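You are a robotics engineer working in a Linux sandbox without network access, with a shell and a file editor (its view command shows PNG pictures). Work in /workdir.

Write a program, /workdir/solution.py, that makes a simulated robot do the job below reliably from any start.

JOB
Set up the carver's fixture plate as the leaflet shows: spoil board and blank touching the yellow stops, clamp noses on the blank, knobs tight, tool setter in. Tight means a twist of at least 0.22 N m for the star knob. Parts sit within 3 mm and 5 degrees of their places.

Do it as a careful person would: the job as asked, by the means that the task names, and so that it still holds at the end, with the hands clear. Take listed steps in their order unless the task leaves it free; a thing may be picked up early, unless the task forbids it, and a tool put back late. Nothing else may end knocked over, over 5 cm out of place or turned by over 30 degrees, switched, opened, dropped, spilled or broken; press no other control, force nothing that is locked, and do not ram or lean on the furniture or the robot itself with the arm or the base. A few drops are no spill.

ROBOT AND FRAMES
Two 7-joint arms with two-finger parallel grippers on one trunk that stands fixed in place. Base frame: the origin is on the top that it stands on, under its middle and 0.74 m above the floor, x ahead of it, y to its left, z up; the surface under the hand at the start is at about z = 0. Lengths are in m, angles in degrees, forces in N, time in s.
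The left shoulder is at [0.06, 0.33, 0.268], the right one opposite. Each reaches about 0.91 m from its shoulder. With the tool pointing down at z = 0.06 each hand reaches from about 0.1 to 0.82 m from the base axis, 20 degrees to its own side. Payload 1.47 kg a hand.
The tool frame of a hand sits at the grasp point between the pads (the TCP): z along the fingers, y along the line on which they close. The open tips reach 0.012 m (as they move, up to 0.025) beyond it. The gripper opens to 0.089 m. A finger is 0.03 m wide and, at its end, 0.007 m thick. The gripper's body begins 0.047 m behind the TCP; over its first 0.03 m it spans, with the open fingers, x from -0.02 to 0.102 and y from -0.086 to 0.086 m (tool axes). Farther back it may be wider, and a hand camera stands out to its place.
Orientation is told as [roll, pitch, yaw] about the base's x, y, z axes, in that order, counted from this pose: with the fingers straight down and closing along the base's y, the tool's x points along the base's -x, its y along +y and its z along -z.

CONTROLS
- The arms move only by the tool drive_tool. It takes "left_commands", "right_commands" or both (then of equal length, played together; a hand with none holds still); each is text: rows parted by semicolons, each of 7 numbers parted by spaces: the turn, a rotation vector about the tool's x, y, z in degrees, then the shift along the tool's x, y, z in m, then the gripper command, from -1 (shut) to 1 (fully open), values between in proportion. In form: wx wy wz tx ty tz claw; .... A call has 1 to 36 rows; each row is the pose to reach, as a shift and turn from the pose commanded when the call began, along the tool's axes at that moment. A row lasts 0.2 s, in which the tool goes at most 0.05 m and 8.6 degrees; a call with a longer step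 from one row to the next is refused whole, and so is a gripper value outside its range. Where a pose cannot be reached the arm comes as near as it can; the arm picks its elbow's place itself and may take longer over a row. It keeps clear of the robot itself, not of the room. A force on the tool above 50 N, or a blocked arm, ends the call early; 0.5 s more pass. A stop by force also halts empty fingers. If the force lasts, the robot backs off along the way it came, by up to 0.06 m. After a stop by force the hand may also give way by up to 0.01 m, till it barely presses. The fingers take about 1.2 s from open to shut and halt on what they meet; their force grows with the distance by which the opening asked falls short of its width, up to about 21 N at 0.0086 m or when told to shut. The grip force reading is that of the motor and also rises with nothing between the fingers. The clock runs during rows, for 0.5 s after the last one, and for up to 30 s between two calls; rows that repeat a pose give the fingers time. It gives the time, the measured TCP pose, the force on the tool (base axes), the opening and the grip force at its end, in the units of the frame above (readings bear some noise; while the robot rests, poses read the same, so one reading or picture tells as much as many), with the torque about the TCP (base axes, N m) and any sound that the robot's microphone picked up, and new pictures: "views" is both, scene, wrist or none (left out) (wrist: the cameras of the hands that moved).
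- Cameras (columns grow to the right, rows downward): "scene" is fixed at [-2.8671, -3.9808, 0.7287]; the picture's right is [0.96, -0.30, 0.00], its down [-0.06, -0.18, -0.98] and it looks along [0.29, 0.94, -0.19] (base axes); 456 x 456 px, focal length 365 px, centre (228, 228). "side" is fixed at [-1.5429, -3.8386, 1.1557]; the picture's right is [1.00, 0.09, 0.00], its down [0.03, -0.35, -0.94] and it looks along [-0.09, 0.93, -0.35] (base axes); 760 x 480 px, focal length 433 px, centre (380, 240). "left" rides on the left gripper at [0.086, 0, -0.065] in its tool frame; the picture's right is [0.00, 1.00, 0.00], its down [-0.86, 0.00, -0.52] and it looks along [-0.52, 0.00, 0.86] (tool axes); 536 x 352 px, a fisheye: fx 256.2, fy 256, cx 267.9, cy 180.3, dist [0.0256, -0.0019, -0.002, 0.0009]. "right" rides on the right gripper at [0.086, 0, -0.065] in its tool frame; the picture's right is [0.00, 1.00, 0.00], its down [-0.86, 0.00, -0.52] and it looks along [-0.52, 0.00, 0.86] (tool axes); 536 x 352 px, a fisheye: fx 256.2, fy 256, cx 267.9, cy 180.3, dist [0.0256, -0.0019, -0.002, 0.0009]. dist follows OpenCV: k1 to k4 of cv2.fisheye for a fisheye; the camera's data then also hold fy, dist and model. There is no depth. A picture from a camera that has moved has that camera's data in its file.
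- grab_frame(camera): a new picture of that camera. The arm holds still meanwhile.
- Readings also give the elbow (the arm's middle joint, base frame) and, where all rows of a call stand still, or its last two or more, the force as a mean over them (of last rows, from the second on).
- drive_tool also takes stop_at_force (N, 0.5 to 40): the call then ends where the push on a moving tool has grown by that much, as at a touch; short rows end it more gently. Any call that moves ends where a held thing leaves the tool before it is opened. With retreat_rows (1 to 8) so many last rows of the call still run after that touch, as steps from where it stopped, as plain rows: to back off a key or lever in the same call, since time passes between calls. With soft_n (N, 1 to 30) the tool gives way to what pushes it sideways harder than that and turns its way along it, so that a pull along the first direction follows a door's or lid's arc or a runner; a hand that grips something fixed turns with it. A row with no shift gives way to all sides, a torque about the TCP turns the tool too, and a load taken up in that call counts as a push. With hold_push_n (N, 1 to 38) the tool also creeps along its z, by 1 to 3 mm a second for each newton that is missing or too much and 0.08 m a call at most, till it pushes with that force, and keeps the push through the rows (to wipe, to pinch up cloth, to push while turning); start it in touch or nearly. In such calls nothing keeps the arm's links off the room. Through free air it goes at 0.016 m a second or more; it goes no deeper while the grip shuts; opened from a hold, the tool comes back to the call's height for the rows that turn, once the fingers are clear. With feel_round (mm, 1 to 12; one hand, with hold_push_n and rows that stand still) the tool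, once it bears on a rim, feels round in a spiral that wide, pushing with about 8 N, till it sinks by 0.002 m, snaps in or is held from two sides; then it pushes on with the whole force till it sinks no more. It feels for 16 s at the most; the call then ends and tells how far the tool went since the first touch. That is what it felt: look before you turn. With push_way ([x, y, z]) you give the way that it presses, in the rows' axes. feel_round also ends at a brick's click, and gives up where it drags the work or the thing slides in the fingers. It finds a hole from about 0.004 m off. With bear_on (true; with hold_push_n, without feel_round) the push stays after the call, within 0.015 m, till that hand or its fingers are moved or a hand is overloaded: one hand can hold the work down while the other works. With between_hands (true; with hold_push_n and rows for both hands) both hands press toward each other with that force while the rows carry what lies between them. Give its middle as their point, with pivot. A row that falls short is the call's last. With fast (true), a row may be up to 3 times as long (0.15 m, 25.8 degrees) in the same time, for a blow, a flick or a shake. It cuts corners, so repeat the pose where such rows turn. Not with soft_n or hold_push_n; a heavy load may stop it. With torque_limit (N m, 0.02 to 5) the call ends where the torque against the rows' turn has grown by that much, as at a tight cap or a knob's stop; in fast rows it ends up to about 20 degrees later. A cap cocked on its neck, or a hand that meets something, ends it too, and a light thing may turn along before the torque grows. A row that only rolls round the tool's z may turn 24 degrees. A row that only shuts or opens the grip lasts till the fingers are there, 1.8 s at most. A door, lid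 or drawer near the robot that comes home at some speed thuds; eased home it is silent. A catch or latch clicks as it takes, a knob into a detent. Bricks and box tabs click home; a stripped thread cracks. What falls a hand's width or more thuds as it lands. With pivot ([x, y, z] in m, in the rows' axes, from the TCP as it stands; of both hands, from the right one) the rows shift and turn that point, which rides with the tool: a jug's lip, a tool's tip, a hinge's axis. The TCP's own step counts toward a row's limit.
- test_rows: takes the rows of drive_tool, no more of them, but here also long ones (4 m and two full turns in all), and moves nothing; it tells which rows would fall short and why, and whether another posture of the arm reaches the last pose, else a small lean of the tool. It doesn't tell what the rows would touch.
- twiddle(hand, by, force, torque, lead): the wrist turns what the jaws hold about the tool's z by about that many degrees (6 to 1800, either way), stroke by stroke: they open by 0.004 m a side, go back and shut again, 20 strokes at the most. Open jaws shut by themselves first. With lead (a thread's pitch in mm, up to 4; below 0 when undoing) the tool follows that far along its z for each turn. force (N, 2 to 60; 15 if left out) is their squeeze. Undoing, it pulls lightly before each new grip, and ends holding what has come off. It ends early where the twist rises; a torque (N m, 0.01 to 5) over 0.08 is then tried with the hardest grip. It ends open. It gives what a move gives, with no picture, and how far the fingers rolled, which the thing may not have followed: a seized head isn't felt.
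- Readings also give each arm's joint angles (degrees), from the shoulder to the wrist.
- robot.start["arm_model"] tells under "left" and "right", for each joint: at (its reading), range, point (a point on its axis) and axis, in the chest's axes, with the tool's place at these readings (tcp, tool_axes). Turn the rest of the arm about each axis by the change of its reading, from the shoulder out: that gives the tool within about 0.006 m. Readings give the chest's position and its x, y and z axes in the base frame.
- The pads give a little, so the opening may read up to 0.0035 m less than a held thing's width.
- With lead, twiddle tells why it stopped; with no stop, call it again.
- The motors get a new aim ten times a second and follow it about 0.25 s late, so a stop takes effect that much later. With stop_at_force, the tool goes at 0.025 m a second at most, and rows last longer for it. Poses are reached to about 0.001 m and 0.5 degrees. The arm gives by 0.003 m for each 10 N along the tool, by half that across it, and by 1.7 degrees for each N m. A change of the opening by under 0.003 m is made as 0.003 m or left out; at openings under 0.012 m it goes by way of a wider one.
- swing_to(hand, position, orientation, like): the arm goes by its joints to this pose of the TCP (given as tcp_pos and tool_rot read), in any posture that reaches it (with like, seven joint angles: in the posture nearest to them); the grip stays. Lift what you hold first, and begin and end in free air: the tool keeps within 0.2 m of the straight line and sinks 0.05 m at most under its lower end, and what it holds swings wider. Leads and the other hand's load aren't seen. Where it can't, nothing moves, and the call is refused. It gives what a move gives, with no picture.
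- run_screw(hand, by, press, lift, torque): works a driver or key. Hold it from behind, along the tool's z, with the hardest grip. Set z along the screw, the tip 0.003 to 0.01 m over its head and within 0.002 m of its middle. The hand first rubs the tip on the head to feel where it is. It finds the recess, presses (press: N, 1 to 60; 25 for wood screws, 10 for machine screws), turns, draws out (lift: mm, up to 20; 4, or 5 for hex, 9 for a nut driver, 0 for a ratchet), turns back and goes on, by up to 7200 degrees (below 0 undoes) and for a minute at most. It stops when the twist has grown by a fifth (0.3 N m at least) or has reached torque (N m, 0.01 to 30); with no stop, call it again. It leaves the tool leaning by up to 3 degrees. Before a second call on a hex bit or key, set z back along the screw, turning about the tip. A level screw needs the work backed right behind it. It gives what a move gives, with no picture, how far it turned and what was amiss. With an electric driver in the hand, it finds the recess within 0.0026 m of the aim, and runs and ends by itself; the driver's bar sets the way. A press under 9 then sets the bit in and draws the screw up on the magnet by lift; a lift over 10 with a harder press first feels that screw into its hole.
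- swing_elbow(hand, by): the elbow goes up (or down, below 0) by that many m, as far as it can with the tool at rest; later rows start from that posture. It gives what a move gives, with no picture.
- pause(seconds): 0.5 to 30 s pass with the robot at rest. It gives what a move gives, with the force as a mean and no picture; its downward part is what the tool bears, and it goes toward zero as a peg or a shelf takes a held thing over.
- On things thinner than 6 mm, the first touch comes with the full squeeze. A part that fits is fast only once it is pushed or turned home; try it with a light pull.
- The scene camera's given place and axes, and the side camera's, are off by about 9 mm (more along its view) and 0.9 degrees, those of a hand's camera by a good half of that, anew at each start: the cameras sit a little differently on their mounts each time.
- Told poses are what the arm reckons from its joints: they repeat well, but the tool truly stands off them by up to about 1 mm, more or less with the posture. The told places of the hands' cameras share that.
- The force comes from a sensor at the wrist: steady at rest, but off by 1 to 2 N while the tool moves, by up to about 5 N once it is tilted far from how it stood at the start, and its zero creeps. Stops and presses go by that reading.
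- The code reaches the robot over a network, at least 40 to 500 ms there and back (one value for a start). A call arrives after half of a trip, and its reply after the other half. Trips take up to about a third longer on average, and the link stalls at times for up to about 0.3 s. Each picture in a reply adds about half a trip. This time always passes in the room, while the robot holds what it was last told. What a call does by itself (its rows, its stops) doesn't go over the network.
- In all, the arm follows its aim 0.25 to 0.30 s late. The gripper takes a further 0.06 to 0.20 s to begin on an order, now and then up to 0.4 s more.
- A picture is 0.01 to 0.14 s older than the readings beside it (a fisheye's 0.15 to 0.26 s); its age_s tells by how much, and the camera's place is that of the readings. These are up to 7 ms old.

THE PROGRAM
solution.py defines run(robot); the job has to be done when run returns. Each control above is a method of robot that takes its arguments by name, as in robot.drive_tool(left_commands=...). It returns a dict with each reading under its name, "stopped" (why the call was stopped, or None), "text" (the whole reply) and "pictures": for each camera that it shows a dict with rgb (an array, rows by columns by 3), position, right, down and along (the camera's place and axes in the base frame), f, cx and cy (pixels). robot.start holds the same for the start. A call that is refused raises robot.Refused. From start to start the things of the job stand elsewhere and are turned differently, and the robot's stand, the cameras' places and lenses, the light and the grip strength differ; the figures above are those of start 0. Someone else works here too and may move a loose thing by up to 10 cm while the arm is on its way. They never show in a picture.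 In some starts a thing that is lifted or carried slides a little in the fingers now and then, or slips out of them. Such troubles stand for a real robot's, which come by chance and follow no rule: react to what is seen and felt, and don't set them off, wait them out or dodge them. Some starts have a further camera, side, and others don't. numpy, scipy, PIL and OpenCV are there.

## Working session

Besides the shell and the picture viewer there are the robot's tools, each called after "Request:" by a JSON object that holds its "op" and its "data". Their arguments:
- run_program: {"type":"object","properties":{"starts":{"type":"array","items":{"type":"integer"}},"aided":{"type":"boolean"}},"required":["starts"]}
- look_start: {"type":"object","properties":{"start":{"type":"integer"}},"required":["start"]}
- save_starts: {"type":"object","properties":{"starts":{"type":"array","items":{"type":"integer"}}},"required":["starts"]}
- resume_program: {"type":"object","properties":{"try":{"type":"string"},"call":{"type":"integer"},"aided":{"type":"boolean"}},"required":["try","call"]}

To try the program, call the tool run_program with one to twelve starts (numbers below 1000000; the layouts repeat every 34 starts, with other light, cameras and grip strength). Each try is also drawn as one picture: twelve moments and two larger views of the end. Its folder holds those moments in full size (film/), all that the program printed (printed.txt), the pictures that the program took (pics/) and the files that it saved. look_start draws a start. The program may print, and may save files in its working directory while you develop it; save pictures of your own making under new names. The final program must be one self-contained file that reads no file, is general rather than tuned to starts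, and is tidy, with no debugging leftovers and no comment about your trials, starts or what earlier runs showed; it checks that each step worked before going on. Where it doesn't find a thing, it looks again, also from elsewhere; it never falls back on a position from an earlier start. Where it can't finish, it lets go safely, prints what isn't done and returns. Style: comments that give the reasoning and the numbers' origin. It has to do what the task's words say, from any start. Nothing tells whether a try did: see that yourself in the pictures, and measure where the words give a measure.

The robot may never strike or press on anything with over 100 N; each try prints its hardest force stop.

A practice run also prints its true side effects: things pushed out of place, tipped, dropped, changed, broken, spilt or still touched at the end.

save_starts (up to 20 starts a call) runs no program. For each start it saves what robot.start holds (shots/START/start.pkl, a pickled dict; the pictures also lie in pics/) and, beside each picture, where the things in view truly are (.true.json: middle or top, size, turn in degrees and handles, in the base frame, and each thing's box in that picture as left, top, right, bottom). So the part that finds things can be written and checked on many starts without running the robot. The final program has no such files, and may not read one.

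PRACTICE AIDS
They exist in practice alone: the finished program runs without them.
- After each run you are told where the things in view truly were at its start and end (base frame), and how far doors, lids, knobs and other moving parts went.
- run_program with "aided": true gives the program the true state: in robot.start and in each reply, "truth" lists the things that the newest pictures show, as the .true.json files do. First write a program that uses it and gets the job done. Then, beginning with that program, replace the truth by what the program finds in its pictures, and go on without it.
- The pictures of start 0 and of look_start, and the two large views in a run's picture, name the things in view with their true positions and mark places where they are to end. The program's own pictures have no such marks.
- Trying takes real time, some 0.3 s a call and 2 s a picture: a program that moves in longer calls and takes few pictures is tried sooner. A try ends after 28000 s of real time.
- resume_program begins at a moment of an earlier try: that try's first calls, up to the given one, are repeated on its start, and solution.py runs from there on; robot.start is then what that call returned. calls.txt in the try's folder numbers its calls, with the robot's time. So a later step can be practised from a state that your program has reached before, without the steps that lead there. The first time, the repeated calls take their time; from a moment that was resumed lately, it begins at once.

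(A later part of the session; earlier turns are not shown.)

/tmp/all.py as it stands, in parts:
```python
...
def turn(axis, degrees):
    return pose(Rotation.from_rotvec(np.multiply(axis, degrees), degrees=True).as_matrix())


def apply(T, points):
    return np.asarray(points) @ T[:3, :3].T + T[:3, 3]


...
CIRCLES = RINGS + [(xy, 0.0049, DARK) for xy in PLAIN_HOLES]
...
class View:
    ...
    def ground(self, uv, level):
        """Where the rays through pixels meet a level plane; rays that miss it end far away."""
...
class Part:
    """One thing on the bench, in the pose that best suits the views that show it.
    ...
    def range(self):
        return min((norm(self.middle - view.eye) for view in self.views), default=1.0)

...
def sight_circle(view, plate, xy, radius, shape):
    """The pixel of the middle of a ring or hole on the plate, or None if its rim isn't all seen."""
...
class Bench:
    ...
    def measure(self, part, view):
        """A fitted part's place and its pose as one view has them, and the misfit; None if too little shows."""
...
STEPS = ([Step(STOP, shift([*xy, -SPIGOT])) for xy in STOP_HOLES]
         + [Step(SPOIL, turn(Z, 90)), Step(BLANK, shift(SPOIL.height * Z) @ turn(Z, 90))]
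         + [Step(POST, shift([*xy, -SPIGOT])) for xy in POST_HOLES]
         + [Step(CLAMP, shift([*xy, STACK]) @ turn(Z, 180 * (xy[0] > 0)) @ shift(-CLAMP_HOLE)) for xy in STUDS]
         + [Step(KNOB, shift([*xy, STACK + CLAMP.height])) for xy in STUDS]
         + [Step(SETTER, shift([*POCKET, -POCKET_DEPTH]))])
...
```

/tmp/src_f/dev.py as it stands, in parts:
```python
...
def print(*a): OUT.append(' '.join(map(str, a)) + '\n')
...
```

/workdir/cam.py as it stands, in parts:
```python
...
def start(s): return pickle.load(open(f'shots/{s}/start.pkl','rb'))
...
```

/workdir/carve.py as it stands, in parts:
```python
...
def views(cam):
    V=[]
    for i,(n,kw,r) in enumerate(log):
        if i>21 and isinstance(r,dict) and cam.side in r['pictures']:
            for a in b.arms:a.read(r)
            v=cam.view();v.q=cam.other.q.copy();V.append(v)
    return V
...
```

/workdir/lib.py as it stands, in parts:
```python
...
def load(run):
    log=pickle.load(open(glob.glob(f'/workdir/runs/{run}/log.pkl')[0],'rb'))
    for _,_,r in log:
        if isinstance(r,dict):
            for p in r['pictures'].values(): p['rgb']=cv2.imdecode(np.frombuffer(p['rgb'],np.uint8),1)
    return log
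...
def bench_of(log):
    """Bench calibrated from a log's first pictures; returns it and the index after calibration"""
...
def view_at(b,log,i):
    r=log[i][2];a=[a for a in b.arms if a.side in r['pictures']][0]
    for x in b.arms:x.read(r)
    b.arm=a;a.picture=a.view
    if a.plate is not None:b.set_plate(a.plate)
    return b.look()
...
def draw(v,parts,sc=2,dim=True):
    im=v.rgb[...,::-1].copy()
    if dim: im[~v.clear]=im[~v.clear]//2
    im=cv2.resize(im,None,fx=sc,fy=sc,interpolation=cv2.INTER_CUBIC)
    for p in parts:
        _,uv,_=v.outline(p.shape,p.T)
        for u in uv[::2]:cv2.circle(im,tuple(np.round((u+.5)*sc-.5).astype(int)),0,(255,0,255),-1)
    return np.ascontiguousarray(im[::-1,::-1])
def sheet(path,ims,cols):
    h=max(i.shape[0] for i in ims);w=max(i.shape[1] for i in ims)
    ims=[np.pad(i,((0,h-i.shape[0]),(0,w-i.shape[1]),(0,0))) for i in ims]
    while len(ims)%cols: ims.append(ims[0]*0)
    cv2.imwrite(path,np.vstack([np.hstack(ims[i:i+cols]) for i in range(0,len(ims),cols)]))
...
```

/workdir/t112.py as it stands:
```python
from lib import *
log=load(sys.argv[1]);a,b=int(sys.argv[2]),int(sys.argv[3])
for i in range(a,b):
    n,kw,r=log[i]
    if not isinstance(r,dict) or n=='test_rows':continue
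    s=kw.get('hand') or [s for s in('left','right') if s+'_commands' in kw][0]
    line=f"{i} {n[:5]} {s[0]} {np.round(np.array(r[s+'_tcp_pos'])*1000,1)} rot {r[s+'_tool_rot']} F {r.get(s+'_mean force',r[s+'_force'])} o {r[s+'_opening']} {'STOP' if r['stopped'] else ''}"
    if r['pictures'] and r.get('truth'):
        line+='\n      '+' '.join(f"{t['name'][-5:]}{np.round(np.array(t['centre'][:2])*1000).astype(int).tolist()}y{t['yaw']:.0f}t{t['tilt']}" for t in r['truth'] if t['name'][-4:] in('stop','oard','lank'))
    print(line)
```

```bash
cd /workdir && python3 t112.py 067_start724 160 205 2>&1 | cut -c1-200; python3 t112.py 067_start724 340 380 2>&1 | cut -c1-200
```

```text
160 drive r [ 288.8 -102.5   48.4] rot [-0.1, 3.0, -179.3] F [0.07, -0.05, -0.12] o 0.03 
161 drive r [ 289.4 -102.7   48.2] rot [-0.1, 2.9, -179.4] F [-1.55, 0.21, 0.03] o 0.03 
162 drive r [ 284.1 -102.9   48.4] rot [-0.2, 3.1, -179.3] F [0.2, -0.1, -0.2] o 0.03 
163 drive r [ 283.3 -102.6  130.8] rot [-0.2, 3.1, -179.3] F [0.3, -0.2, -0.1] o 0.03 
164 drive r [ 283.3 -102.5  130.4] rot [-0.1, 3.0, -179.3] F [0.22, -0.08, -0.14] o 0.03 
       stop[370, -52]y165t0  stop[370, -152]y-95t1  stop[333, -3]y-115t0 board[334, -102]y-90t0 blank[291, 187]y-87t0
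165 drive r [ 283.3 -102.5  130.4] rot [-0.1, 3.0, -179.3] F [0.18, -0.11, -0.15] o 0.04 
166 drive r [ 283.3 -102.5  130.4] rot [-0.1, 3.0, -179.3] F [0.18, -0.13, -0.2] o 0.04 
       stop[370, -52]y165t0  stop[370, -152]y-95t1  stop[333, -3]y-115t0 board[334, -102]y-90t0 blank[291, 187]y-87t0
167 swing r [290.1 188.3 122.9] rot [0.1, -0.1, -86.6] F [-0.4, 0.0, 0.0] o 0.04 
168 drive r [290.2 187.8 123. ] rot [0.1, 0.1, -86.6] F [0.23, -0.17, -0.16] o 0.072 
169 drive r [290.2 187.8 123.1] rot [0.1, 0.1, -86.6] F [0.22, -0.16, -0.18] o 0.072 
       stop[370, -52]y165t0  stop[370, -152]y-95t1  stop[333, -3]y-115t0 board[334, -102]y-90t0 blank[291, 187]y-87t0
170 swing r [291.2 187.3 123. ] rot [0.1, 0.1, -86.6] F [0.2, -0.2, -0.4] o 0.072 
172 drive r [290.1 187.   35.5] rot [0.1, 0.1, -86.6] F [0.2, -0.3, -0.1] o 0.072 
173 drive r [290.6 187.4  28.4] rot [0.1, 0.1, -87.1] F [0.2, -0.2, -0.2] o 0.072 
174 drive r [290.6 187.4  28.5] rot [0.1, 0.1, -87.1] F [0.24, -0.19, 0.04] o 0.056 
175 drive r [290.6 187.3  28.5] rot [0.1, 0.1, -87.1] F [0.12, -0.23, 0.33] o 0.056 
       stop[370, -52]y165t0  stop[370, -152]y-95t1  stop[333, -3]y-115t0 board[334, -102]y-90t0 blank[291, 187]y-87t0
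176 drive r [290.7 187.2  43.6] rot [0.1, 0.1, -87.1] F [-0.1, -0.5, -1.2] o 0.056 
177 drive r [290.6 187.8 134.1] rot [0.1, 0.1, -87.0] F [0.3, -0.3, -1.5] o 0.056 
178 swing r [ 329.7 -104.9  133. ] rot [-0.1, 0.2, -89.7] F [0.4, 0.0, -1.2] o 0.056 
179 drive r [ 329.7 -104.9  133.4] rot [-0.1, 0.2, -89.7] F [0.4, -0.17, -1.28] o 0.056 
       stop[370, -52]y165t0  stop[370, -152]y-95t1  stop[333, -3]y-115t0 board[334, -102]y-90t0 blank[330, -105]y-90t0
181 drive r [ 329.9 -104.7   61.3] rot [-0.1, 0.2, -89.7] F [0.4, -0.1, -1.2] o 0.056 
182 drive r [ 329.4 -104.1   56.7] rot [0.0, 0.1, -89.7] F [0.0, -0.5, 0.5] o 0.056 STOP
183 drive r [ 329.4 -104.2   56.6] rot [0.1, 0.6, -89.7] F [0.25, -0.22, -0.02] o 0.0644 
184 drive r [ 329.2 -105.3  125. ] rot [0.1, 0.7, -89.7] F [0.2, -0.1, -0.3] o 0.0644 
185 drive r [ 329.3 -104.9  124.9] rot [0.1, 0.6, -89.7] F [0.23, -0.13, -0.33] o 0.0 
186 swing r [ 334.1 -215.9  130.5] rot [0.0, 3.3, -89.3] F [0.4, 0.0, -0.3] o 0.0 
188 drive r [ 333.8 -216.9   47.3] rot [-0.2, 2.7, -89.3] F [0.6, 0.1, -0.3] o 0.0 
189 drive r [ 334.1 -216.8   47.6] rot [-0.1, 2.7, -89.3] F [0.46, 0.02, -0.16] o 0.0 
190 drive r [ 333.9 -207.1   47.8] rot [-0.1, 2.7, -89.2] F [0.5, -0.4, -0.3] o 0.0 
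191 drive r [ 334.1 -213.5   47.6] rot [-0.1, 2.7, -89.3] F [0.3, -0.1, -0.2] o 0.0 
192 drive r [ 333.8 -213.8  131.4] rot [0.0, 2.7, -89.3] F [0.4, 0.0, -0.5] o 0.0 
193 swing r [ 279.7 -102.6  130.7] rot [0.2, 3.0, -179.6] F [0.3, -0.1, -0.3] o 0.0 
194 drive r [ 279.7 -102.6  130.7] rot [0.2, 3.0, -179.5] F [0.36, -0.2, -0.31] o 0.03 
196 drive r [ 279.3 -101.9   48.2] rot [-0.3, 3.0, -179.0] F [0.3, 0.0, -0.1] o 0.03 
197 drive r [ 279.4 -101.9   48.4] rot [-0.3, 3.1, -179.0] F [0.23, 0.04, -0.16] o 0.03 
198 drive r [ 288.9 -101.5   48.2] rot [-0.3, 3.1, -179.0] F [-0.2, 0.0, -0.2] o 0.03 
199 drive r [ 288.8 -101.6   48. ] rot [-0.3, 3.1, -179.0] F [0.18, 0.03, -0.3] o 0.03 
200 drive r [ 288.8 -101.6   48. ] rot [-0.3, 3.1, -179.0] F [0.16, 0.01, -0.28] o 0.03 
201 drive r [ 289.3 -101.9   48. ] rot [-0.3, 3.0, -179.1] F [-1.98, -0.03, 0.12] o 0.03 
202 drive r [ 283.5 -102.    48.6] rot [-0.3, 3.1, -179.0] F [0.2, 0.0, -0.2] o 0.03 
203 drive r [ 283.1 -102.   131.2] rot [-0.4, 3.1, -179.0] F [0.4, 0.0, -0.2] o 0.03 
204 drive r [ 283.2 -102.2  130.8] rot [-0.3, 3.1, -179.0] F [0.23, -0.14, -0.27] o 0.03 
       stop[370, -52]y169t0  stop[371, -153]y-101t8  stop[333, -3]y-131t0 board[334, -102]y-90t0 blank[334, -102]y-89t0
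341 drive r [ 330.9 -102.7   63.8] rot [0.1, 0.0, -89.0] F [0.3, 0.2, 0.0] o 0.062 
342 drive r [ 332.2 -102.    56.4] rot [0.2, 0.0, -89.0] F [0.3, 0.1, 0.0] o 0.062 
343 drive r [ 332.4 -101.9   56.7] rot [0.2, 0.0, -89.0] F [0.36, 0.16, 0.24] o 0.056 
344 drive r [ 332.4 -101.9   56.7] rot [0.2, 0.0, -89.0] F [0.31, 0.19, 0.27] o 0.056 
       stop[370, -52]y169t0  stop[370, -153]y-101t6  stop[333, -3]y-130t0 board[334, -101]y-90t0 blank[333, -102]y-89t0
345 drive r [ 331.7 -102.5   72. ] rot [0.2, 0.1, -89.0] F [0.4, 0.3, -1.2] o 0.056 
346 drive r [ 332.1 -102.2  133.1] rot [0.2, 0.0, -89.0] F [0.3, 0.5, -1.2] o 0.056 
347 swing r [ 329.6 -105.5  133.1] rot [0.1, 0.0, -89.6] F [0.2, 0.3, -1.3] o 0.056 
348 drive r [ 329.6 -105.3  133.2] rot [0.2, 0.0, -89.5] F [0.34, 0.28, -1.24] o 0.056 
       stop[370, -52]y169t0  stop[370, -153]y-101t5  stop[333, -3]y-130t0 board[334, -101]y-90t0 blank[330, -105]y-89t0
350 drive r [ 329.3 -104.8   61.3] rot [-0.4, 0.0, -89.5] F [0.3, 0.1, -1.2] o 0.056 
351 drive r [ 330.6 -104.9   57. ] rot [0.2, 0.0, -89.5] F [0.3, 0.2, 0.3] o 0.056 STOP
352 drive r [ 330.5 -105.7   56.8] rot [0.2, 0.0, -89.5] F [0.28, 0.39, 0.04] o 0.0644 
353 drive r [ 330.2 -105.4  125.3] rot [0.3, 0.1, -89.5] F [0.2, 0.1, -0.4] o 0.0644 
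354 drive r [ 330.3 -105.2  125.1] rot [0.2, 0.0, -89.5] F [0.19, 0.2, -0.2] o 0.0 
355 swing r [ 334.6 -216.5  130.8] rot [0.0, 3.2, -89.3] F [0.3, 0.3, 0.1] o 0.0 
357 drive r [ 333.5 -216.9   48. ] rot [0.0, 3.1, -89.3] F [0.3, 0.2, -0.2] o 0.0 
358 drive r [ 333.6 -216.9   48.2] rot [0.0, 3.1, -89.3] F [0.24, 0.27, -0.12] o 0.0 
359 drive r [ 334.  -207.6   47.9] rot [0.0, 3.0, -89.3] F [0.2, -0.2, -0.3] o 0.0 
360 drive r [ 333.9 -213.8   47.7] rot [0.0, 3.1, -89.3] F [0.3, 0.3, -0.1] o 0.0 
361 drive r [ 333.9 -213.6  131. ] rot [0.0, 3.1, -89.3] F [0.1, 0.1, -0.4] o 0.0 
362 swing r [ 280.9 -102.5  131.1] rot [0.1, -2.9, 0.5] F [0.2, 0.3, -0.1] o 0.0 
363 drive r [ 280.8 -102.3  131.1] rot [0.0, -2.9, 0.7] F [0.19, 0.18, -0.05] o 0.03 
365 drive r [ 280.5 -103.    47.5] rot [0.0, -2.9, 0.7] F [0.1, 0.3, -0.2] o 0.03 
366 drive r [ 280.7 -102.7   47.6] rot [0.0, -2.9, 0.7] F [0.28, 0.28, -0.03] o 0.03 
367 drive r [ 289.2 -102.7   48.1] rot [0.0, -2.9, 0.6] F [0.1, 0.3, -0.4] o 0.03 
368 drive r [ 289.  -102.8   48. ] rot [0.0, -2.9, 0.7] F [0.07, 0.31, -0.37] o 0.03 
369 drive r [ 289.  -102.8   48. ] rot [0.0, -2.9, 0.7] F [0.06, 0.33, -0.33] o 0.03 
370 drive r [ 289.5 -103.    47.8] rot [0.0, -2.8, 0.6] F [-2.31, 0.77, -0.12] o 0.03 
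371 drive r [ 284.1 -103.1   48.1] rot [0.0, -2.9, 0.6] F [0.2, 0.2, -0.2] o 0.03 
372 drive r [ 283.5 -103.2  130.9] rot [0.1, -3.0, 0.7] F [0.3, 0.4, -0.5] o 0.03 
373 drive r [ 283.6 -103.1  130.6] rot [0.0, -2.9, 0.7] F [0.12, 0.32, -0.5] o 0.03 
       stop[370, -52]y169t0  stop[370, -153]y-101t5  stop[333, -3]y-130t0 board[334, -101]y-90t0 blank[334, -102]y-89t0
374 swing r [347.3 -93.4 143.3] rot [0.0, 0.0, -150.1] F [0.1, 0.1, -0.5] o 0.03 
375 drive r [347.2 -93.4 143.3] rot [0.0, 0.1, -150.0] F [0.14, 0.2, -0.49] o 0.03 
       stop[370, -52]y169t0  stop[370, -153]y-101t5  stop[333, -3]y-130t0 board[334, -101]y-90t0 blank[334, -102]y-89t0
376 swing r [ 341.4 -117.2  143.4] rot [-0.1, 0.1, 119.8] F [0.3, 0.4, -0.4] o 0.03 
377 drive r [ 341.5 -117.1  143.4] rot [-0.1, 0.1, 119.9] F [0.27, 0.3, -0.36] o 0.03 
       stop[370, -52]y169t0  stop[370, -153]y-101t5  stop[333, -3]y-130t0 board[334, -101]y-90t0 blank[334, -102]y-89t0
378 swing r [332.9 -84.2 142.8] rot [0.0, 0.0, -90.1] F [0.4, 0.2, -0.3] o 0.03 
379 drive r [332.8 -84.3 142.9] rot [0.0, 0.0, -90.2] F [0.35, 0.13, -0.25] o 0.03 
       stop[370, -52]y169t0  stop[370, -153]y-101t5  stop[333, -3]y-130t0 board[334, -101]y-90t0 blank[334, -102]y-89t0
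```

```bash
cd /workdir && python3 - <<'E'
import pickle,glob,numpy as np,json,os
out=[]
for f in sorted(glob.glob('runs/0[4-6]*/bench.pkl'))[-70:]:
    try: b=pickle.load(open(f,'rb'))
    except Exception as e: continue
    P=b['plate']; 
    out.append((f.split('/')[1][4:].replace('start',''), round(float(np.degrees(np.arctan2(P[1,0],P[0,0]))),2), [None if p is None else round(float(np.degrees(np.arctan2(p[1,0],p[0,0]))),2) for m,p in b['arms']]))
print(out)
E
grep -n "def plate_seen_from" -A22 src/b_vision.py; grep -n "def get_bearings" -B2 -A62 src/d_bench.py
```

```text
[('306', 0.01, [-0.14, 0.01]), ('33', -0.11, [-0.11, -0.54]), ('411', 0.09, [0.09, 0.13]), ('2', 0.29, [0.29, 0.29]), ('3', 0.03, [0.03, 0.31]), ('301', -0.76, [-0.06, -0.76]), ('306', -0.0, [-0.18, -0.0]), ('526', -0.49, [0.43, -0.49]), ('527', 0.08, [-0.35, 0.08]), ('528', 0.32, [0.3, 0.32]), ('529', -0.33, [-0.33, -0.33]), ('530', -0.29, [-0.76, -0.29]), ('531', 0.23, [-0.5, 0.23]), ('532', 0.0, [-0.35, 0.0]), ('533', 0.38, [0.38, 0.19]), ('534', 0.16, [0.16, -0.08]), ('535', -0.12, [-0.12, -0.43]), ('536', 0.31, [0.31, -0.34]), ('537', 0.46, [0.1, 0.46]), ('538', 0.29, [-0.29, 0.29]), ('539', -0.02, [-0.29, -0.02]), ('540', 0.21, [0.21, 0.01]), ('541', -0.04, [-0.04, -0.18]), ('542', -0.51, [-0.51, -0.02]), ('543', 0.14, [0.14, 0.32]), ('544', 0.28, [0.04, 0.28]), ('545', -0.4, [-0.4, -0.43]), ('546', -0.11, [-0.11, -0.34]), ('547', 0.24, [0.24, -0.4]), ('548', 0.08, [0.08, 0.01]), ('549', 0.2, [0.2, -0.09]), ('550', -0.01, [-0.01, 0.07]), ('551', 0.29, [0.29, 0.59]), ('552', 0.01, [0.01, 0.2]), ('553', 0.03, [0.03, -0.07]), ('554', 0.28, [-0.42, 0.28]), ('555', 0.15, [0.15, 0.44]), ('556', 0.26, [0.26, 0.5]), ('557', 0.45, [0.12, 0.45]), ('11', -0.35, [-0.35, -0.31]), ('15', -0.56, [-0.56, 0.04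]), ('17', -0.03, [0.14, -0.03]), ('2', 0.24, [0.24, 0.24]), ('3', -0.0, [-0.0, 0.36]), ('5', -0.11, [-0.11, 0.15]), ('11', -0.37, [-0.37, -0.28]), ('15', -0.52, [-0.52, 0.1]), ('17', -0.01, [0.11, -0.01]), ('2', 0.23, [0.23, 0.25]), ('3', 0.04, [0.04, 0.4]), ('5', -0.13, [-0.13, 0.14]), ('12', -0.12, [-0.12, 0.09]), ('20', 0.35, [0.07, 0.35]), ('25', -0.32, [-0.32, 0.02]), ('5', -0.13, [-0.13, 0.16]), ('7', 0.54, [0.54, 0.5]), ('9', -0.47, [-0.47, 0.19]), ('1', 0.24, [0.24, -0.5]), ('12', -0.03, [-0.03, 0.03]), ('14', 0.03, [0.03, -0.25]), ('22', 0.02, [0.23, 0.02]), ('28', -0.16, [-0.14, -0.16]), ('9', -0.45, [-0.45, 0.14]), ('1', -0.5, [0.24, -0.5]), ('709', -0.38, [-0.17, -0.38]), ('712', -0.21, [-0.21, 0.22]), ('714', -0.07, [-0.28, -0.07]), ('724', 0.68, [0.56, 0.68]), ('729', 0.64, [0.64, 0.07]), ('730', -0.21, [-0.27, -0.21])]
530:def plate_seen_from(view, plate, near):
531-    """The plate as this one view has it, best near a point: cancels the arm's posture error."""
532-    rows, gaps = [], []
533-    for xy, radius, shape in CIRCLES:
534-        uv = sight_circle(view, plate, xy, radius, shape)
535-        if uv is not None:
536-            spot = apply(plate, [*xy, 0])
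537-            error = 0.2 + 4 * norm((spot - near)[:2])
538-            rows.append((view.project(spot + 1e-4 * np.eye(3)) - view.project(spot)).T / 1e-4 / error)
539-            gaps.append((uv - view.project(spot)) / error)
540-    if len(rows) < 2:
541-        return plate
542-    rows, gaps = np.vstack(rows), np.concatenate(gaps)
543-    # The arm is told to within about 1 mm, and most of that is already in its own calibration.
544-    move = least_squares(lambda d: np.r_[rows @ d - gaps, d / (0.001, 0.001, 0.0005)], np.zeros(3),
545-                         x_scale=0.001, loss="soft_l1").x
546-    return shift(move) @ plate
547-
548-
549-def bench_share(views, points):
550-    """For points on the bench's level: how often they have its colour, and how often they are seen."""
551-    hits, seen = 0, 0
552-    for view in views:
128-            self.room.leaflet = find_leaflet(self.overviews, self.plate)
129-
130:    def get_bearings(self):
131-        """Find the walls, the plate and the leaflet, and calibrate both hand cameras on the plate."""
132-        self.overviews = [arm.view() for arm in self.arms]
133-        self.measure_room()
134-        self.plate = find_plate(self.overviews)
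135-        for y in (0.1, -0.1, 0.3, -0.3, 0.0):
136-            if self.plate is None:
137-                self.overviews.append(self.look_at(np.array([0.3, y, 0]), 0.45, unlike=self.overviews[-1:]))
138-                self.plate = find_plate(self.overviews[-1:])
139-        if self.plate is None:
140-            raise Trouble("the fixture plate is nowhere to be seen")
141-        self.measure_room()
142-        for arm in self.arms[::-1]:
143-            self.calibrate_camera(arm)
144-        self.measure_room()
145-        self.overviews = []
146-
147-    def calibrate_camera(self, arm):
148-        """Only the last joint turns between the views, so the arm's own error stays the same."""
149-        for height in (0.14, 0.17, 0.2):
150-            tools = [tool_pose(apply(self.plate, [-0.01, 0, height]), yaw) for yaw in range(0, 360, 45)]
151-            postures, costs = arm.reach(tools, FULL_OPENING)
152-            views = []
153-            for roll in np.radians([-135, -45, 45, 135]) if np.isfinite(costs.min()) else ():
154-                self.send(arm, np.r_[postures[costs.argmin(), :6], roll])
155-                views.append(self.look())
156-            mount, plate, error = calibrate(views, self.plate)
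157-            if error < 0.6:
158-                for view in self.overviews + views:
159-                    if view.side == arm.side:
160-                        view.set_mount(mount)
161-                arm.mount, arm.plate = mount, plate
162-                self.set_plate(plate)
163-                self.overviews += views
164-                return
165-        raise Trouble(f"the {arm.side} camera cannot make out the plate's rings")
166-
167-    def annotate(self, view):
168-        """Mark the leaflet, what lies off the bench, and the plate with its painted rings."""
169-        view.clear &= ~view.cover([apply(self.room.leaflet, LEAFLET_BODY)], 2)
170-        pixels, y = np.dstack(np.indices(view.clear.shape)[::-1]), self.plate[1, 3]
171-        # The plate stands in the middle of the bench's width, and the robot at its near edge.
172-        on, over = ((spots[..., 0] > -0.07) & (spots[..., 0] < self.room.front)
173-                    & (abs(spots[..., 1] - y) < self.room.left - y)
174-                    for spots in (view.ground(pixels, 0), view.ground(pixels, 0.03)))
175-        # A part at a wall shows against its foot, where the shade is as dark and grey as a knob.
176-        view.clear &= on | over
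177-        view.painted[KNOB] = ~on
178-        self.paint(view)
179-
180-    def paint(self, view):
181-        view.on_bench &= ~view.cover([apply(self.plate, PLATE_BODY)], 3)
182-        for shape in (STOP, POST, SETTER):
183-            rings = [apply(self.plate, lathe((radius + 0.001, 0)) + (*xy, 0))
184-                     for xy, radius, colour in RINGS if colour is shape]
185-            view.painted[shape] = view.cover(rings, 2)
186-        view.painted[SETTER] &= ~view.cover([apply(self.plate, lathe((0.015, 0)) + (*POCKET, 0))])
187-
188-    def levels(self, view, uv, shape):
189-        """The heights of the flat tops on which a part seen at a pixel may rest; it may also lie in its hole."""
190-        tops = [apply(self.plate, PLATE_BODY)]
191-        tops += [np.vstack(part.bodies) for part in self.parts if part.place is not None
192-                 or (part.shape in WOODS and shape not in WOODS and part.held is None)]
```

```bash
cd /workdir; grep -n "^def calibrate" -A52 src/b_vision.py; grep -n "^def find_plate" -A36 src/b_vision.py; grep -n "STUDS\b.*=\|STOP_HOLES.*=\|^PLAY\|POST_HOLES.*=" src/a_parts.py; python3 - <<'E'
import json,glob,pickle
out=[]
for d in sorted(glob.glob('shots/*'))[:60]:
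    for f in glob.glob(d+'/**/*.true.json',recursive=True):
        j=json.load(open(f)); j=j if isinstance(j,list) else j.get('things',j)
        p=[t for t in j if 'plate' in t['name']]
        if p:
            s=pickle.load(open(d+'/start.pkl','rb'))
            out.append((d[6:],p[0].get('yaw'),p[0]['centre'][:2], s['chest axes'][0][1])); break
print(out)
E
```

```text
497:def calibrate(views, plate):
498-    """The camera's true mount and the plate's pose, from views with the wrist turned in between.
499-
500-    A mount error turns with the wrist while the plate stays put, which tells the two apart; the
501-    rings' known spacing gives the camera's height. Returns the mount, the plate and the rms (px).
502-    """
503-    def unpack(v):
504-        return (CAMERA_MOUNT @ pose(Rotation.from_rotvec(v[3:6]).as_matrix(), v[:3]),
505-                shift([v[6], v[7], 0]) @ plate @ turn(Z, np.degrees(v[8])))
506-
507-    def gaps(v):
508-        mount, found = unpack(v)
509-        for view in views:
510-            view.set_mount(mount)
511-        errors = [view.project(apply(found, [*xy, 0])) - uv for view, xy, uv in sightings]
512-        return np.r_[np.ravel(errors), v[:3] / 0.01, v[3:6] / 0.02]
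513-
514-    sightings, v = [], np.zeros(9)
515-    for view in views:
516-        rough = find_plate([view])
517-        if rough is not None:
518-            sightings += [(view, xy, uv) for xy, radius, shape in RINGS
519-                          if (uv := sight_circle(view, rough, xy, radius, shape)) is not None]
520-    for _ in range(3):
521-        if len(sightings) < 12:
522-            return None, None, np.inf
523-        result = least_squares(gaps, v, x_scale=0.001, loss="soft_l1", f_scale=0.4)
524-        v, errors = result.x, gaps(result.x)[:-6]
525-        sightings = [(view, xy, uv) for view in views for xy, radius, shape in CIRCLES
526-                     if (uv := sight_circle(view, unpack(v)[1], xy, radius, shape)) is not None]
527-    return *unpack(v), np.sqrt(np.mean(errors ** 2))
528-
529-
530-def plate_seen_from(view, plate, near):
531-    """The plate as this one view has it, best near a point: cancels the arm's posture error."""
532-    rows, gaps = [], []
533-    for xy, radius, shape in CIRCLES:
534-        uv = sight_circle(view, plate, xy, radius, shape)
535-        if uv is not None:
536-            spot = apply(plate, [*xy, 0])
537-            error = 0.2 + 4 * norm((spot - near)[:2])
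538-            rows.append((view.project(spot + 1e-4 * np.eye(3)) - view.project(spot)).T / 1e-4 / error)
539-            gaps.append((uv - view.project(spot)) / error)
540-    if len(rows) < 2:
541-        return plate
542-    rows, gaps = np.vstack(rows), np.concatenate(gaps)
543-    # The arm is told to within about 1 mm, and most of that is already in its own calibration.
544-    move = least_squares(lambda d: np.r_[rows @ d - gaps, d / (0.001, 0.001, 0.0005)], np.zeros(3),
545-                         x_scale=0.001, loss="soft_l1").x
546-    return shift(move) @ plate
547-
548-
549-def bench_share(views, points):
474:def find_plate(views):
475-    """A rough pose of the plate from its pattern of coloured rings, or None."""
476-    marks = [(shape, view.ground(middle, PLATE_TOP)[:2]) for view in views for shape in (STOP, POST, SETTER)
477-             for _, middle in blobs((view.mask(shape) > 0.5) & view.clear, 20)]
478-    if not marks:
479-        return None
480-    spots = np.array([spot for _, spot in marks])
481-    rings = np.array([xy for xy, _, _ in RINGS])
482-    alike = np.array([[shape is colour for shape, _ in marks] for _, _, colour in RINGS])
483-    best = (4.0, None)
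484-    for (i, m), (j, n) in itertools.combinations(np.argwhere(alike), 2):
485-        drawn, seen = rings[j] - rings[i], spots[n] - spots[m]
486-        if i == j or abs(norm(drawn) - norm(seen)) > 0.012:
487-            continue
488-        T = turn(Z, np.degrees(np.arctan2(seen[1], seen[0]) - np.arctan2(drawn[1], drawn[0])))
489-        T[:3, 3] = [*((spots[m] + spots[n] - T[:2, :2] @ (rings[i] + rings[j])) / 2), PLATE_TOP]
490-        gaps = norm((rings @ T[:2, :2].T + T[:2, 3])[:, None] - spots, axis=2) + ~alike
491-        score = np.maximum(1 - (gaps.min(1) / 0.015) ** 2, 0).sum()
492-        if score > best[0]:
493-            best = (score, T)
494-    return best[1]
495-
496-
497-def calibrate(views, plate):
498-    """The camera's true mount and the plate's pose, from views with the wrist turned in between.
499-
500-    A mount error turns with the wrist while the plate stays put, which tells the two apart; the
501-    rings' known spacing gives the camera's height. Returns the mount, the plate and the rms (px).
502-    """
503-    def unpack(v):
504-        return (CAMERA_MOUNT @ pose(Rotation.from_rotvec(v[3:6]).as_matrix(), v[:3]),
505-                shift([v[6], v[7], 0]) @ plate @ turn(Z, np.degrees(v[8])))
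506-
507-    def gaps(v):
508-        mount, found = unpack(v)
509-        for view in views:
510-            view.set_mount(mount)
209:STOP_HOLES = [(0, 0.0982), (0.0362, 0.05), (0.0362, -0.05)]
211:PLAY = 0.0008
212:POST_HOLES = [(0.088, 0), (-0.088, 0.048), (-0.088, -0.048)]
216:STUDS = [(0.05, 0), (-0.05, 0.048), (-0.05, -0.048)]
[]
```

```bash
cd /workdir && python3 - <<'E'
import json,glob,pickle,numpy as np
f=sorted(glob.glob('shots/*/**/*.true.json',recursive=True))
print(len(f), f[:2]); j=json.load(open(f[0])); print(str(j)[:700])
names=set()
for g in f[:200]:
    j=json.load(open(g)); j=j if isinstance(j,list) else j.get('things')
    names|={t['name'] for t in j}
print(names)
# true yaw from stop centres at the end of aided runs
from lib import *
for run in ['067_start724','067_start729','067_start709','067_start712','067_start714','067_start730']:
    log=load(run)
    r=[r for n,k,r in log if isinstance(r,dict) and r.get('truth')][-1]
    print(run, log[0][2]['chest axes'], [(t['name'],t['centre'],t.get('yaw')) for t in r['truth'] if 'stop' in t['name'] or 'board' in t['name'] or 'plate' in t['name'] or 'leaflet' in t['name']])
E
```

```text
136 ['shots/0/pics/000_left.true.json', 'shots/0/pics/000_right.true.json']
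{'time_s': 0.0, 'things': [{'name': 'yellow stop', 'centre': [0.533, 0.228, 0.008], 'size': [0.016, 0.016, 0.036], 'yaw': -79.0, 'tilt': 90, 'foot_top_z': [-0.003, 0.019], 'box': [293, 178, 303, 195]}, {'name': 'red heel post', 'centre': [0.614, 0.264, 0.021], 'size': [0.022, 0.022, 0.041], 'yaw': 148.0, 'tilt': 0, 'foot_top_z': [0.0, 0.041], 'box': [308, 214, 320, 231]}, {'name': 'blue strap clamp', 'centre': [0.474, -0.451, 0.005], 'size': [0.024, 0.082, 0.01], 'yaw': -41.0, 'tilt': 0, 'foot_top_z': [0.0, 0.01], 'box': [16, 153, 40, 179]}, {'name': 'yellow stop', 'centre': [0.325, 0.307, 0.018], 'size': [0.016, 0.016, 0.036], 'yaw': 171.0, 'tilt': 0, 'foot_top_z': [0.0, 0.036], 'box': [346
{'blue strap clamp', 'leaflet', 'drilled post block', 'green tool setter', 'star knob', 'yellow stop', 'spoil board', 'thick carving blank', 'red heel post'}
067_start724 [[1.0, 0.0004, 0.0], [-0.0004, 1.0, 0.0], [0.0, 0.0, 1.0]] [('yellow stop', [0.37, -0.052, 0.023], 169.0), ('yellow stop', [0.37, -0.152, 0.023], -100.0), ('yellow stop', [0.333, -0.003, 0.023], -125.0), ('spoil board', [0.334, -0.102, 0.023], -90.0)]
067_start729 [[1.0, 0.0, 0.0], [0.0, 1.0, 0.0], [0.0, 0.0, 1.0]] [('yellow stop', [0.37, 0.148, 0.023], -146.0), ('yellow stop', [0.333, 0.297, 0.023], 161.0), ('yellow stop', [0.37, 0.248, 0.023], -114.0), ('spoil board', [0.334, 0.199, 0.023], 90.0)]
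067_start709 [[1.0, 0.0, 0.0], [0.0, 1.0, 0.0], [0.0, 0.0, 1.0]] [('yellow stop', [0.333, -0.003, 0.023], 100.0), ('yellow stop', [0.37, -0.152, 0.023], 32.0), ('yellow stop', [0.37, -0.052, 0.023], -79.0), ('spoil board', [0.334, -0.101, 0.023], -90.0)]
067_start712 [[1.0, 0.0, 0.0], [0.0, 1.0, 0.0], [0.0, 0.0, 1.0]] [('yellow stop', [0.37, 0.248, 0.023], -147.0), ('yellow stop', [0.37, 0.148, 0.023], 40.0), ('yellow stop', [0.333, 0.296, 0.023], -83.0), ('spoil board', [0.334, 0.198, 0.023], -90.0)]
067_start714 [[1.0, 0.0004, 0.0], [-0.0004, 1.0, 0.0], [0.0, 0.0, 1.0]] [('yellow stop', [0.37, -0.152, 0.023], -101.0), ('yellow stop', [0.333, -0.003, 0.023], 149.0), ('yellow stop', [0.37, -0.052, 0.023], -21.0), ('spoil board', [0.334, -0.101, 0.023], -90.0)]
067_start730 [[1.0, 0.0, 0.0], [0.0, 1.0, 0.0], [0.0, 0.0, 1.0]] [('yellow stop', [0.37, -0.152, 0.023], -11.0), ('yellow stop', [0.333, -0.003, 0.023], 124.0), ('yellow stop', [0.37, -0.052, 0.023], -11.0), ('spoil board', [0.334, -0.101, 0.023], 90.0)]
```

```bash
cd /workdir && cat lib.py | head -60; cat t110.py | head -50; grep -n "^def angle" -A4 src/a_parts.py; grep -n "def set_plate" -B1 -A12 src/d_bench.py; grep -n "def send" -A22 src/d_bench.py; grep -n "^TOPS\|^STACKED\|^SEATED" -B2 -A4 src/*.py
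```

```text
import glob,pickle,time,sys,os
SRC=os.environ.get('SRC','/workdir/src')
exec(compile('\n'.join(open(f).read() for f in sorted(glob.glob(SRC+'/[a-z]_*.py'))),'/tmp/all.py','exec'))
open('/tmp/all.py','w').write('\n'.join(open(f).read() for f in sorted(glob.glob(SRC+'/[a-z]_*.py'))))
np.set_printoptions(precision=4,suppress=True,linewidth=170)
def load(run):
    log=pickle.load(open(glob.glob(f'/workdir/runs/{run}/log.pkl')[0],'rb'))
    for _,_,r in log:
        if isinstance(r,dict):
            for p in r['pictures'].values(): p['rgb']=cv2.imdecode(np.frombuffer(p['rgb'],np.uint8),1)
    return log
class Fake:
    """kinematic stand-in: moves as told, no pictures"""
    class Refused(Exception):pass
    def __init__(s,start): s.start=start
NAMES={'yellow stop':STOP,'red heel post':POST,'blue strap clamp':CLAMP,'spoil board':SPOIL,'thick carving blank':BLANK,'green tool setter':SETTER,'star knob':KNOB,'drilled post block':BLOCK}
def bench_of(log):
    """Bench calibrated from a log's first pictures; returns it and the index after calibration"""
    b=Bench(Fake(log[0][2]));b.overviews=[a.view() for a in b.arms];b.plate=find_plate(b.overviews)
    pics=[(i,next(iter(r['pictures']))) for i,(n,kw,r) in enumerate(log) if i and isinstance(r,dict) and r['pictures']]
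    while b.plate is None:
        b.overviews.append(view_at(b,log,pics.pop(0)[0]));b.plate=find_plate(b.overviews[-1:])
    b.measure_room();b.rms=[]
    for k in range(2):
        vs=[view_at(b,log,pics.pop(0)[0]) for _ in range(4)];a=b.arm
        a.mount,a.plate,e=calibrate(vs,b.plate);b.set_plate(a.plate);b.rms.append(e)
        for v in b.overviews+vs:
            if v.side==a.side:v.set_mount(a.mount)
        b.overviews+=vs
    b.measure_room()
    return b,[i for i,_ in pics]
def view_at(b,log,i):
    r=log[i][2];a=[a for a in b.arms if a.side in r['pictures']][0]
    for x in b.arms:x.read(r)
    b.arm=a;a.picture=a.view
    if a.plate is not None:b.set_plate(a.plate)
    return b.look()
def truth_of(log,upto=None):
    T={}
    for _,_,r in log[:upto]:
        if isinstance(r,dict):
            for t in r.get('truth',[]):T[t['name'],tuple(t['centre'])]=t
    return list(T.values())
def draw(v,parts,sc=2,dim=True):
    im=v.rgb[...,::-1].copy()
    if dim: im[~v.clear]=im[~v.clear]//2
    im=cv2.resize(im,None,fx=sc,fy=sc,interpolation=cv2.INTER_CUBIC)
    for p in parts:
        _,uv,_=v.outline(p.shape,p.T)
        for u in uv[::2]:cv2.circle(im,tuple(np.round((u+.5)*sc-.5).astype(int)),0,(255,0,255),-1)
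    return np.ascontiguousarray(im[::-1,::-1])
def sheet(path,ims,cols):
    h=max(i.shape[0] for i in ims);w=max(i.shape[1] for i in ims)
    ims=[np.pad(i,((0,h-i.shape[0]),(0,w-i.shape[1]),(0,0))) for i in ims]
    while len(ims)%cols: ims.append(ims[0]*0)
    cv2.imwrite(path,np.vstack([np.hstack(ims[i:i+cols]) for i in range(0,len(ims),cols)]))
def compare(p,T):
    c=[t for t in T if NAMES.get(t['name']) is p.shape]
    if not c:return f'{p.shape.name:14s} {p.middle} no truth'
    t=min(c,key=lambda t:norm(p.middle-t['centre']))
# blank's and end stop's offsets over a clean run, from saved pictures
from lib import *
import json
def pics(run):
    out=[]
    for p in sorted(glob.glob(f'runs/{run}/pics/*.png'),key=lambda p:int(os.path.basename(p).split('_')[0])):
        n,side=os.path.basename(p)[:-4].split('_')
        if side in('left','right'): out.append((int(n),side,p))
    return out
import json
def mk(p,side,mount,tint,nominal):
    j=json.load(open(p[:-3]+'json'));j['rgb']=cv2.imread(p)[...,::-1].copy()
    R=Rotation.from_matrix(np.array([j['right'],j['down'],j['along']]).T).as_matrix()
    tool=pose(R,j['position'])@inv(nominal)
    v=View(j,side,tool,mount,tint)
    v.clear&=~v.cover([apply(tool,box(*s)) for o in (0.02,0.03,0.04,0.05,0.064) for s in hand_boxes(o)[:9]],2)
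    return v
TOPF=BLANK.looking([box((-0.09,-0.028,0.0179),(0.09,0.028,0.018))])
def go(run,first):
    P=pics(run);tint={s:bench_tint(cv2.imread(p)[...,::-1]) for n,s,p in P if n==0}
    plate=find_plate([mk(p,s,CAMERA_MOUNT,tint[s],CAMERA_MOUNT) for n,s,p in P if n==0])
    M={}
    for side in('right','left'):
        vs=[mk(p,s,CAMERA_MOUNT,tint[s],CAMERA_MOUNT) for n,s,p in P if n>0 and s==side][:4]
        M[side]=calibrate(vs,plate)
    print(run,[(s,M[s][1][:2,3],round(M[s][2],2)) for s in M])
    for n,s,p in P:
        if n<first: continue
        v=mk(p,s,M[s][0],tint[s],CAMERA_MOUNT);pl=M[s][1]
        mid=apply(pl,[0,0,0.02])
        if norm(v.eye-mid)>0.27: continue
        pl=plate_seen_from(v,pl,mid)
        place=pl@STEPS[4].place
        ends=v.at(v.clear,v.project(apply(pl,[[0,.09,.028],[0,-.09,.028]])))
        if not ends.any(): continue
        T,m=fit(TOPF,place,[v],SEATED*(15,15,1,1,1,3),searches=(5,4,3,2),colour=ANY)
        T2,m2=fit(STACKED[BLANK],place,[v],searches=(10,6,3,3))
        sp=pl@STEPS[0].place
        T3,m3=fit(TOPS[STOP],sp,[v],SEATED*(15,15,1,1,1,1),searches=(6,4,3,2),colour=ANY)
        if m<0.75: print(n,s[0],'ends',ends*1,'top',np.round((T-place)[:2,3]*1000,1),round(m,2),'stack',np.round((T2-place)[:2,3]*1000,1),round(m2,2),'stop',np.round((T3-sp)[:2,3]*1000,1),round(m3,2))
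for a in sys.argv[1:]:
    r,f=a.split(':');go(r,int(f))
53:def angle(u, v):
54-    return np.degrees(np.arccos(np.clip(unit(u) @ unit(v), -1, 1)))
55-
56-
57-def rotation_between(A, B):
50-
51:    def set_plate(self, plate):
52-        self.plate = plate
53-        for part in self.parts:
54-            if part.place is not None:
55-                part.T = plate @ part.place
56-
57-    def on_plate(self, point):
58-        return (abs(apply(inv(self.plate), point)[:2]) < PLATE_BODY[:, :2].max(0)).all()
59-
60-    def elbow_room(self, point, without):
61-        """How far a point lies from anything that a part could lean on."""
62-        bodies = [np.vstack(part.bodies) for part in self.parts if part is not without]
63-        bodies.append(apply(self.plate, PLATE_BODY))
70:    def send(self, arm, q, opening=None):
71-        """Bring an arm to a posture; only one arm is ever out over the bench."""
72-        arm.other.retire()
73-        self.arm = arm
74-        if arm.plate is not None:
75-            self.set_plate(arm.plate)
76-        if opening is not None and opening < arm.aim:
77-            arm.set_opening(opening)
78-        arm.travel(q)
79-        if opening is not None and opening > arm.aim:
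80-            arm.set_opening(opening)
81-
82-    def look(self):
83-        """A picture from where the working hand is, with all that hides the bench marked."""
84-        view = self.arm.picture()
85-        view.clear &= ~view.cover(self.screens)
86-        if self.room.leaflet is not None and self.arm.plate is not None:
87-            self.paint(view)
88-        return view
89-
90-    def look_at(self, point, distance, unlike=()):
91-        """Aim a camera at a point, from another side than those of the views in unlike.
92-
src/d_bench.py-6-CLEARLY = 0.12
src/d_bench.py-7-# How far a fitted part may seem off its place (see RESTING), and how far the job lets it be.
src/d_bench.py:8:SEATED = np.array([0.0002, 0.0002, 0.0001, 0.002, 0.002, 0.003])
src/d_bench.py-9-MOST_OFF, MOST_TURNED = 0.003, 5
src/d_bench.py-10-# Once fitted, the two boards have one outline. Pins and setter then stand on rings of their own
src/d_bench.py-11-# colour, so they are told by their bright top faces, inside the chamfers.
src/d_bench.py:12:STACKED = {BLANK: BLANK.looking([slab(0.18, 0.056, STACK) - SPOIL.height * Z])}
src/d_bench.py:13:TOPS = {shape: shape.looking([lathe((radius, shape.height))])
src/d_bench.py-14-        for shape, radius in ((STOP, 0.0068), (POST, 0.0098), (SETTER, 0.009))}
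src/d_bench.py-15-BALL = lathe(*((np.cos(a), np.sin(a)) for a in np.radians([-75, -45, -15, 15, 45, 75]))) * 1.1
src/d_bench.py-16-
src/d_bench.py-17-
```

```bash
cd /workdir && export OMP_NUM_THREADS=1 && cp -r src /tmp/src_g0 && cat > t113.py <<'E'
from lib import *
_cal=calibrate
def squared(views,plate):
    mount,plate,e=_cal(views,plate)
    skew=(np.degrees(np.arctan2(plate[1,0],plate[0,0]))+45)%90-45
    R=turn(Z,skew)
    return R@mount, views[0].tool@R@inv(views[0].tool)@plate, e
for run in sys.argv[1:]:
    log=load(run);line=run
    for f in (_cal,squared):
        calibrate=f
        b,idx=bench_of(log);d=[]
        for i in idx[::2]:
            v=view_at(b,log,i)
            if norm((v.tool-b.plate)[:2,3])<0.06: continue
            res=[]
            for xy,radius,shape in CIRCLES:
                uv=sight_circle(v,b.plate,xy,radius,shape)
                if uv is not None and norm(apply(b.plate,[*xy,0])-v.eye)<0.25: res.append(v.ground(uv,b.plate[2,3])[:2]-apply(b.plate,[*xy,0])[:2])
            if len(res)>2: d.append(norm(np.median(res,0))*1000)
        line+=f"\n   yaw {[round(float(np.degrees(np.arctan2(a.plate[1,0],a.plate[0,0]))),2) for a in b.arms]} z {[round(float(a.plate[2,3]),5) for a in b.arms]} n {len(d)} mean off {np.mean(d):.2f} max {np.max(d):.2f}"
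    print(line,flush=True)
E
(timeout 200 python3 t113.py 067_start724 067_start729 067_start709 > /tmp/o1.txt 2>&1 &) ; timeout 200 python3 t113.py '0??_start526' '0??_start530' '0??_start542' > /tmp/o2.txt 2>&1; sleep 2; cat /tmp/o1.txt /tmp/o2.txt
```

```text
067_start724
   yaw [0.56, 0.68] z [0.018, 0.018] n 5 mean off 0.67 max 0.95
   yaw [0.56, 0.68] z [0.018, 0.018] n 5 mean off 0.67 max 0.95
067_start729
   yaw [0.64, 0.07] z [0.018, 0.018] n 4 mean off 0.68 max 0.84
   yaw [0.64, 0.07] z [0.018, 0.018] n 4 mean off 0.68 max 0.84
067_start709
   yaw [-0.17, -0.38] z [0.018, 0.018] n 5 mean off 0.66 max 1.20
   yaw [-0.17, -0.38] z [0.018, 0.018] n 5 mean off 0.66 max 1.20
0??_start526
   yaw [0.43, -0.49] z [0.018, 0.018] n 15 mean off 0.94 max 2.16
   yaw [0.43, -0.49] z [0.018, 0.018] n 15 mean off 0.94 max 2.16
0??_start530
   yaw [-0.76, -0.29] z [0.018, 0.018] n 10 mean off 0.99 max 1.84
   yaw [-0.76, -0.29] z [0.018, 0.018] n 10 mean off 0.99 max 1.84
0??_start542
   yaw [-0.51, -0.02] z [0.018, 0.018] n 10 mean off 0.63 max 0.98
   yaw [-0.51, -0.02] z [0.018, 0.018] n 10 mean off 0.63 max 0.98
```

```bash
cd /workdir && export OMP_NUM_THREADS=1 && cat > t114.py <<'E'
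from lib import *
log=load('067_start724');b,idx=bench_of(log)
import inspect
P=[]
for k in range(5):
    st=STEPS[k]; p=Part.__new__(Part); p.__dict__.update(shape=st.shape,T=b.plate@st.place,place=st.place,held=None,views=[],picked=[]); P.append(p)
b.parts=P; ims=[]
for i in (328,373,375,377,379):
    v=view_at(b,log,i)
    m=[b.measure(p,v) for p in (P[4],*P[:3])]
    print(i,[None if r is None else (np.round((r[1]-r[0])[:2,3]*1000,1).tolist(),round(float(r[2]),2)) for r in m])
    ims.append(draw(v,[],1,False))
sheet('v/s.png',ims[1:],2)
E
timeout 100 python3 t114.py
```

```text
328 [([0.8, 0.6], 0.25), ([0.0, -0.0], 0.03), ([1.1, -0.0], 0.26), ([2.9, -1.7], 0.09)]
373 [([0.7, 0.5], 0.08), ([-0.5, 0.3], 0.15), None, None]
375 [([1.0, 0.4], 0.22), ([0.1, 0.4], 0.02), None, ([2.5, -1.7], 0.09)]
377 [([1.2, 0.2], 0.15), None, ([0.7, -0.4], 0.08), ([2.5, -1.3], 0.17)]
379 [([0.5, 0.8], 0.1), ([-0.2, 0.4], 0.42), ([0.8, -0.1], 0.08), None]
```

```bash
cd /workdir && export OMP_NUM_THREADS=1 && sed -i 's/^        calibrate=f/        import lib; lib.calibrate=f/' t113.py && (timeout 200 python3 t113.py 067_start724 067_start729 067_start709 '0??_start557' '0??_start536' > /tmp/o1.txt 2>&1 &) ; timeout 200 python3 t113.py '0??_start526' '0??_start530' '0??_start542' '0??_start551' '0??_start545' > /tmp/o2.txt 2>&1; sleep 2; cat /tmp/o1.txt /tmp/o2.txt
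```

```text
067_start724
   yaw [0.56, 0.68] z [0.018, 0.018] n 5 mean off 0.67 max 0.95
   yaw [0.0, 0.0] z [0.018, 0.018] n 5 mean off 0.18 max 0.28
067_start729
   yaw [0.64, 0.07] z [0.018, 0.018] n 4 mean off 0.68 max 0.84
   yaw [0.0, -0.0] z [0.018, 0.018] n 5 mean off 0.37 max 0.57
067_start709
   yaw [-0.17, -0.38] z [0.018, 0.018] n 5 mean off 0.66 max 1.20
   yaw [-0.0, -0.0] z [0.018, 0.018] n 5 mean off 0.48 max 0.94
0??_start557
   yaw [0.12, 0.45] z [0.018, 0.018] n 13 mean off 0.62 max 1.51
   yaw [0.0, 0.0] z [0.018, 0.018] n 13 mean off 0.21 max 0.45
0??_start536
   yaw [0.31, -0.34] z [0.018, 0.018] n 10 mean off 0.43 max 0.75
   yaw [0.0, -0.0] z [0.018, 0.018] n 10 mean off 0.30 max 0.50
0??_start526
   yaw [0.43, -0.49] z [0.018, 0.018] n 15 mean off 0.94 max 2.16
   yaw [0.0, -0.0] z [0.018, 0.018] n 15 mean off 0.23 max 0.48
0??_start530
   yaw [-0.76, -0.29] z [0.018, 0.018] n 10 mean off 0.99 max 1.84
   yaw [-0.0, -0.0] z [0.018, 0.018] n 11 mean off 0.42 max 0.76
0??_start542
   yaw [-0.51, -0.02] z [0.018, 0.018] n 10 mean off 0.63 max 0.98
   yaw [-0.0, -0.0] z [0.018, 0.018] n 10 mean off 0.23 max 0.41
0??_start551
   yaw [0.29, 0.59] z [0.018, 0.018] n 12 mean off 0.56 max 1.43
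   yaw [0.0, 0.0] z [0.018, 0.018] n 12 mean off 0.35 max 0.62
0??_start545
   yaw [-0.4, -0.43] z [0.018, 0.018] n 14 mean off 0.86 max 1.78
   yaw [-0.0, -0.0] z [0.018, 0.018] n 14 mean off 0.23 max 0.49
```

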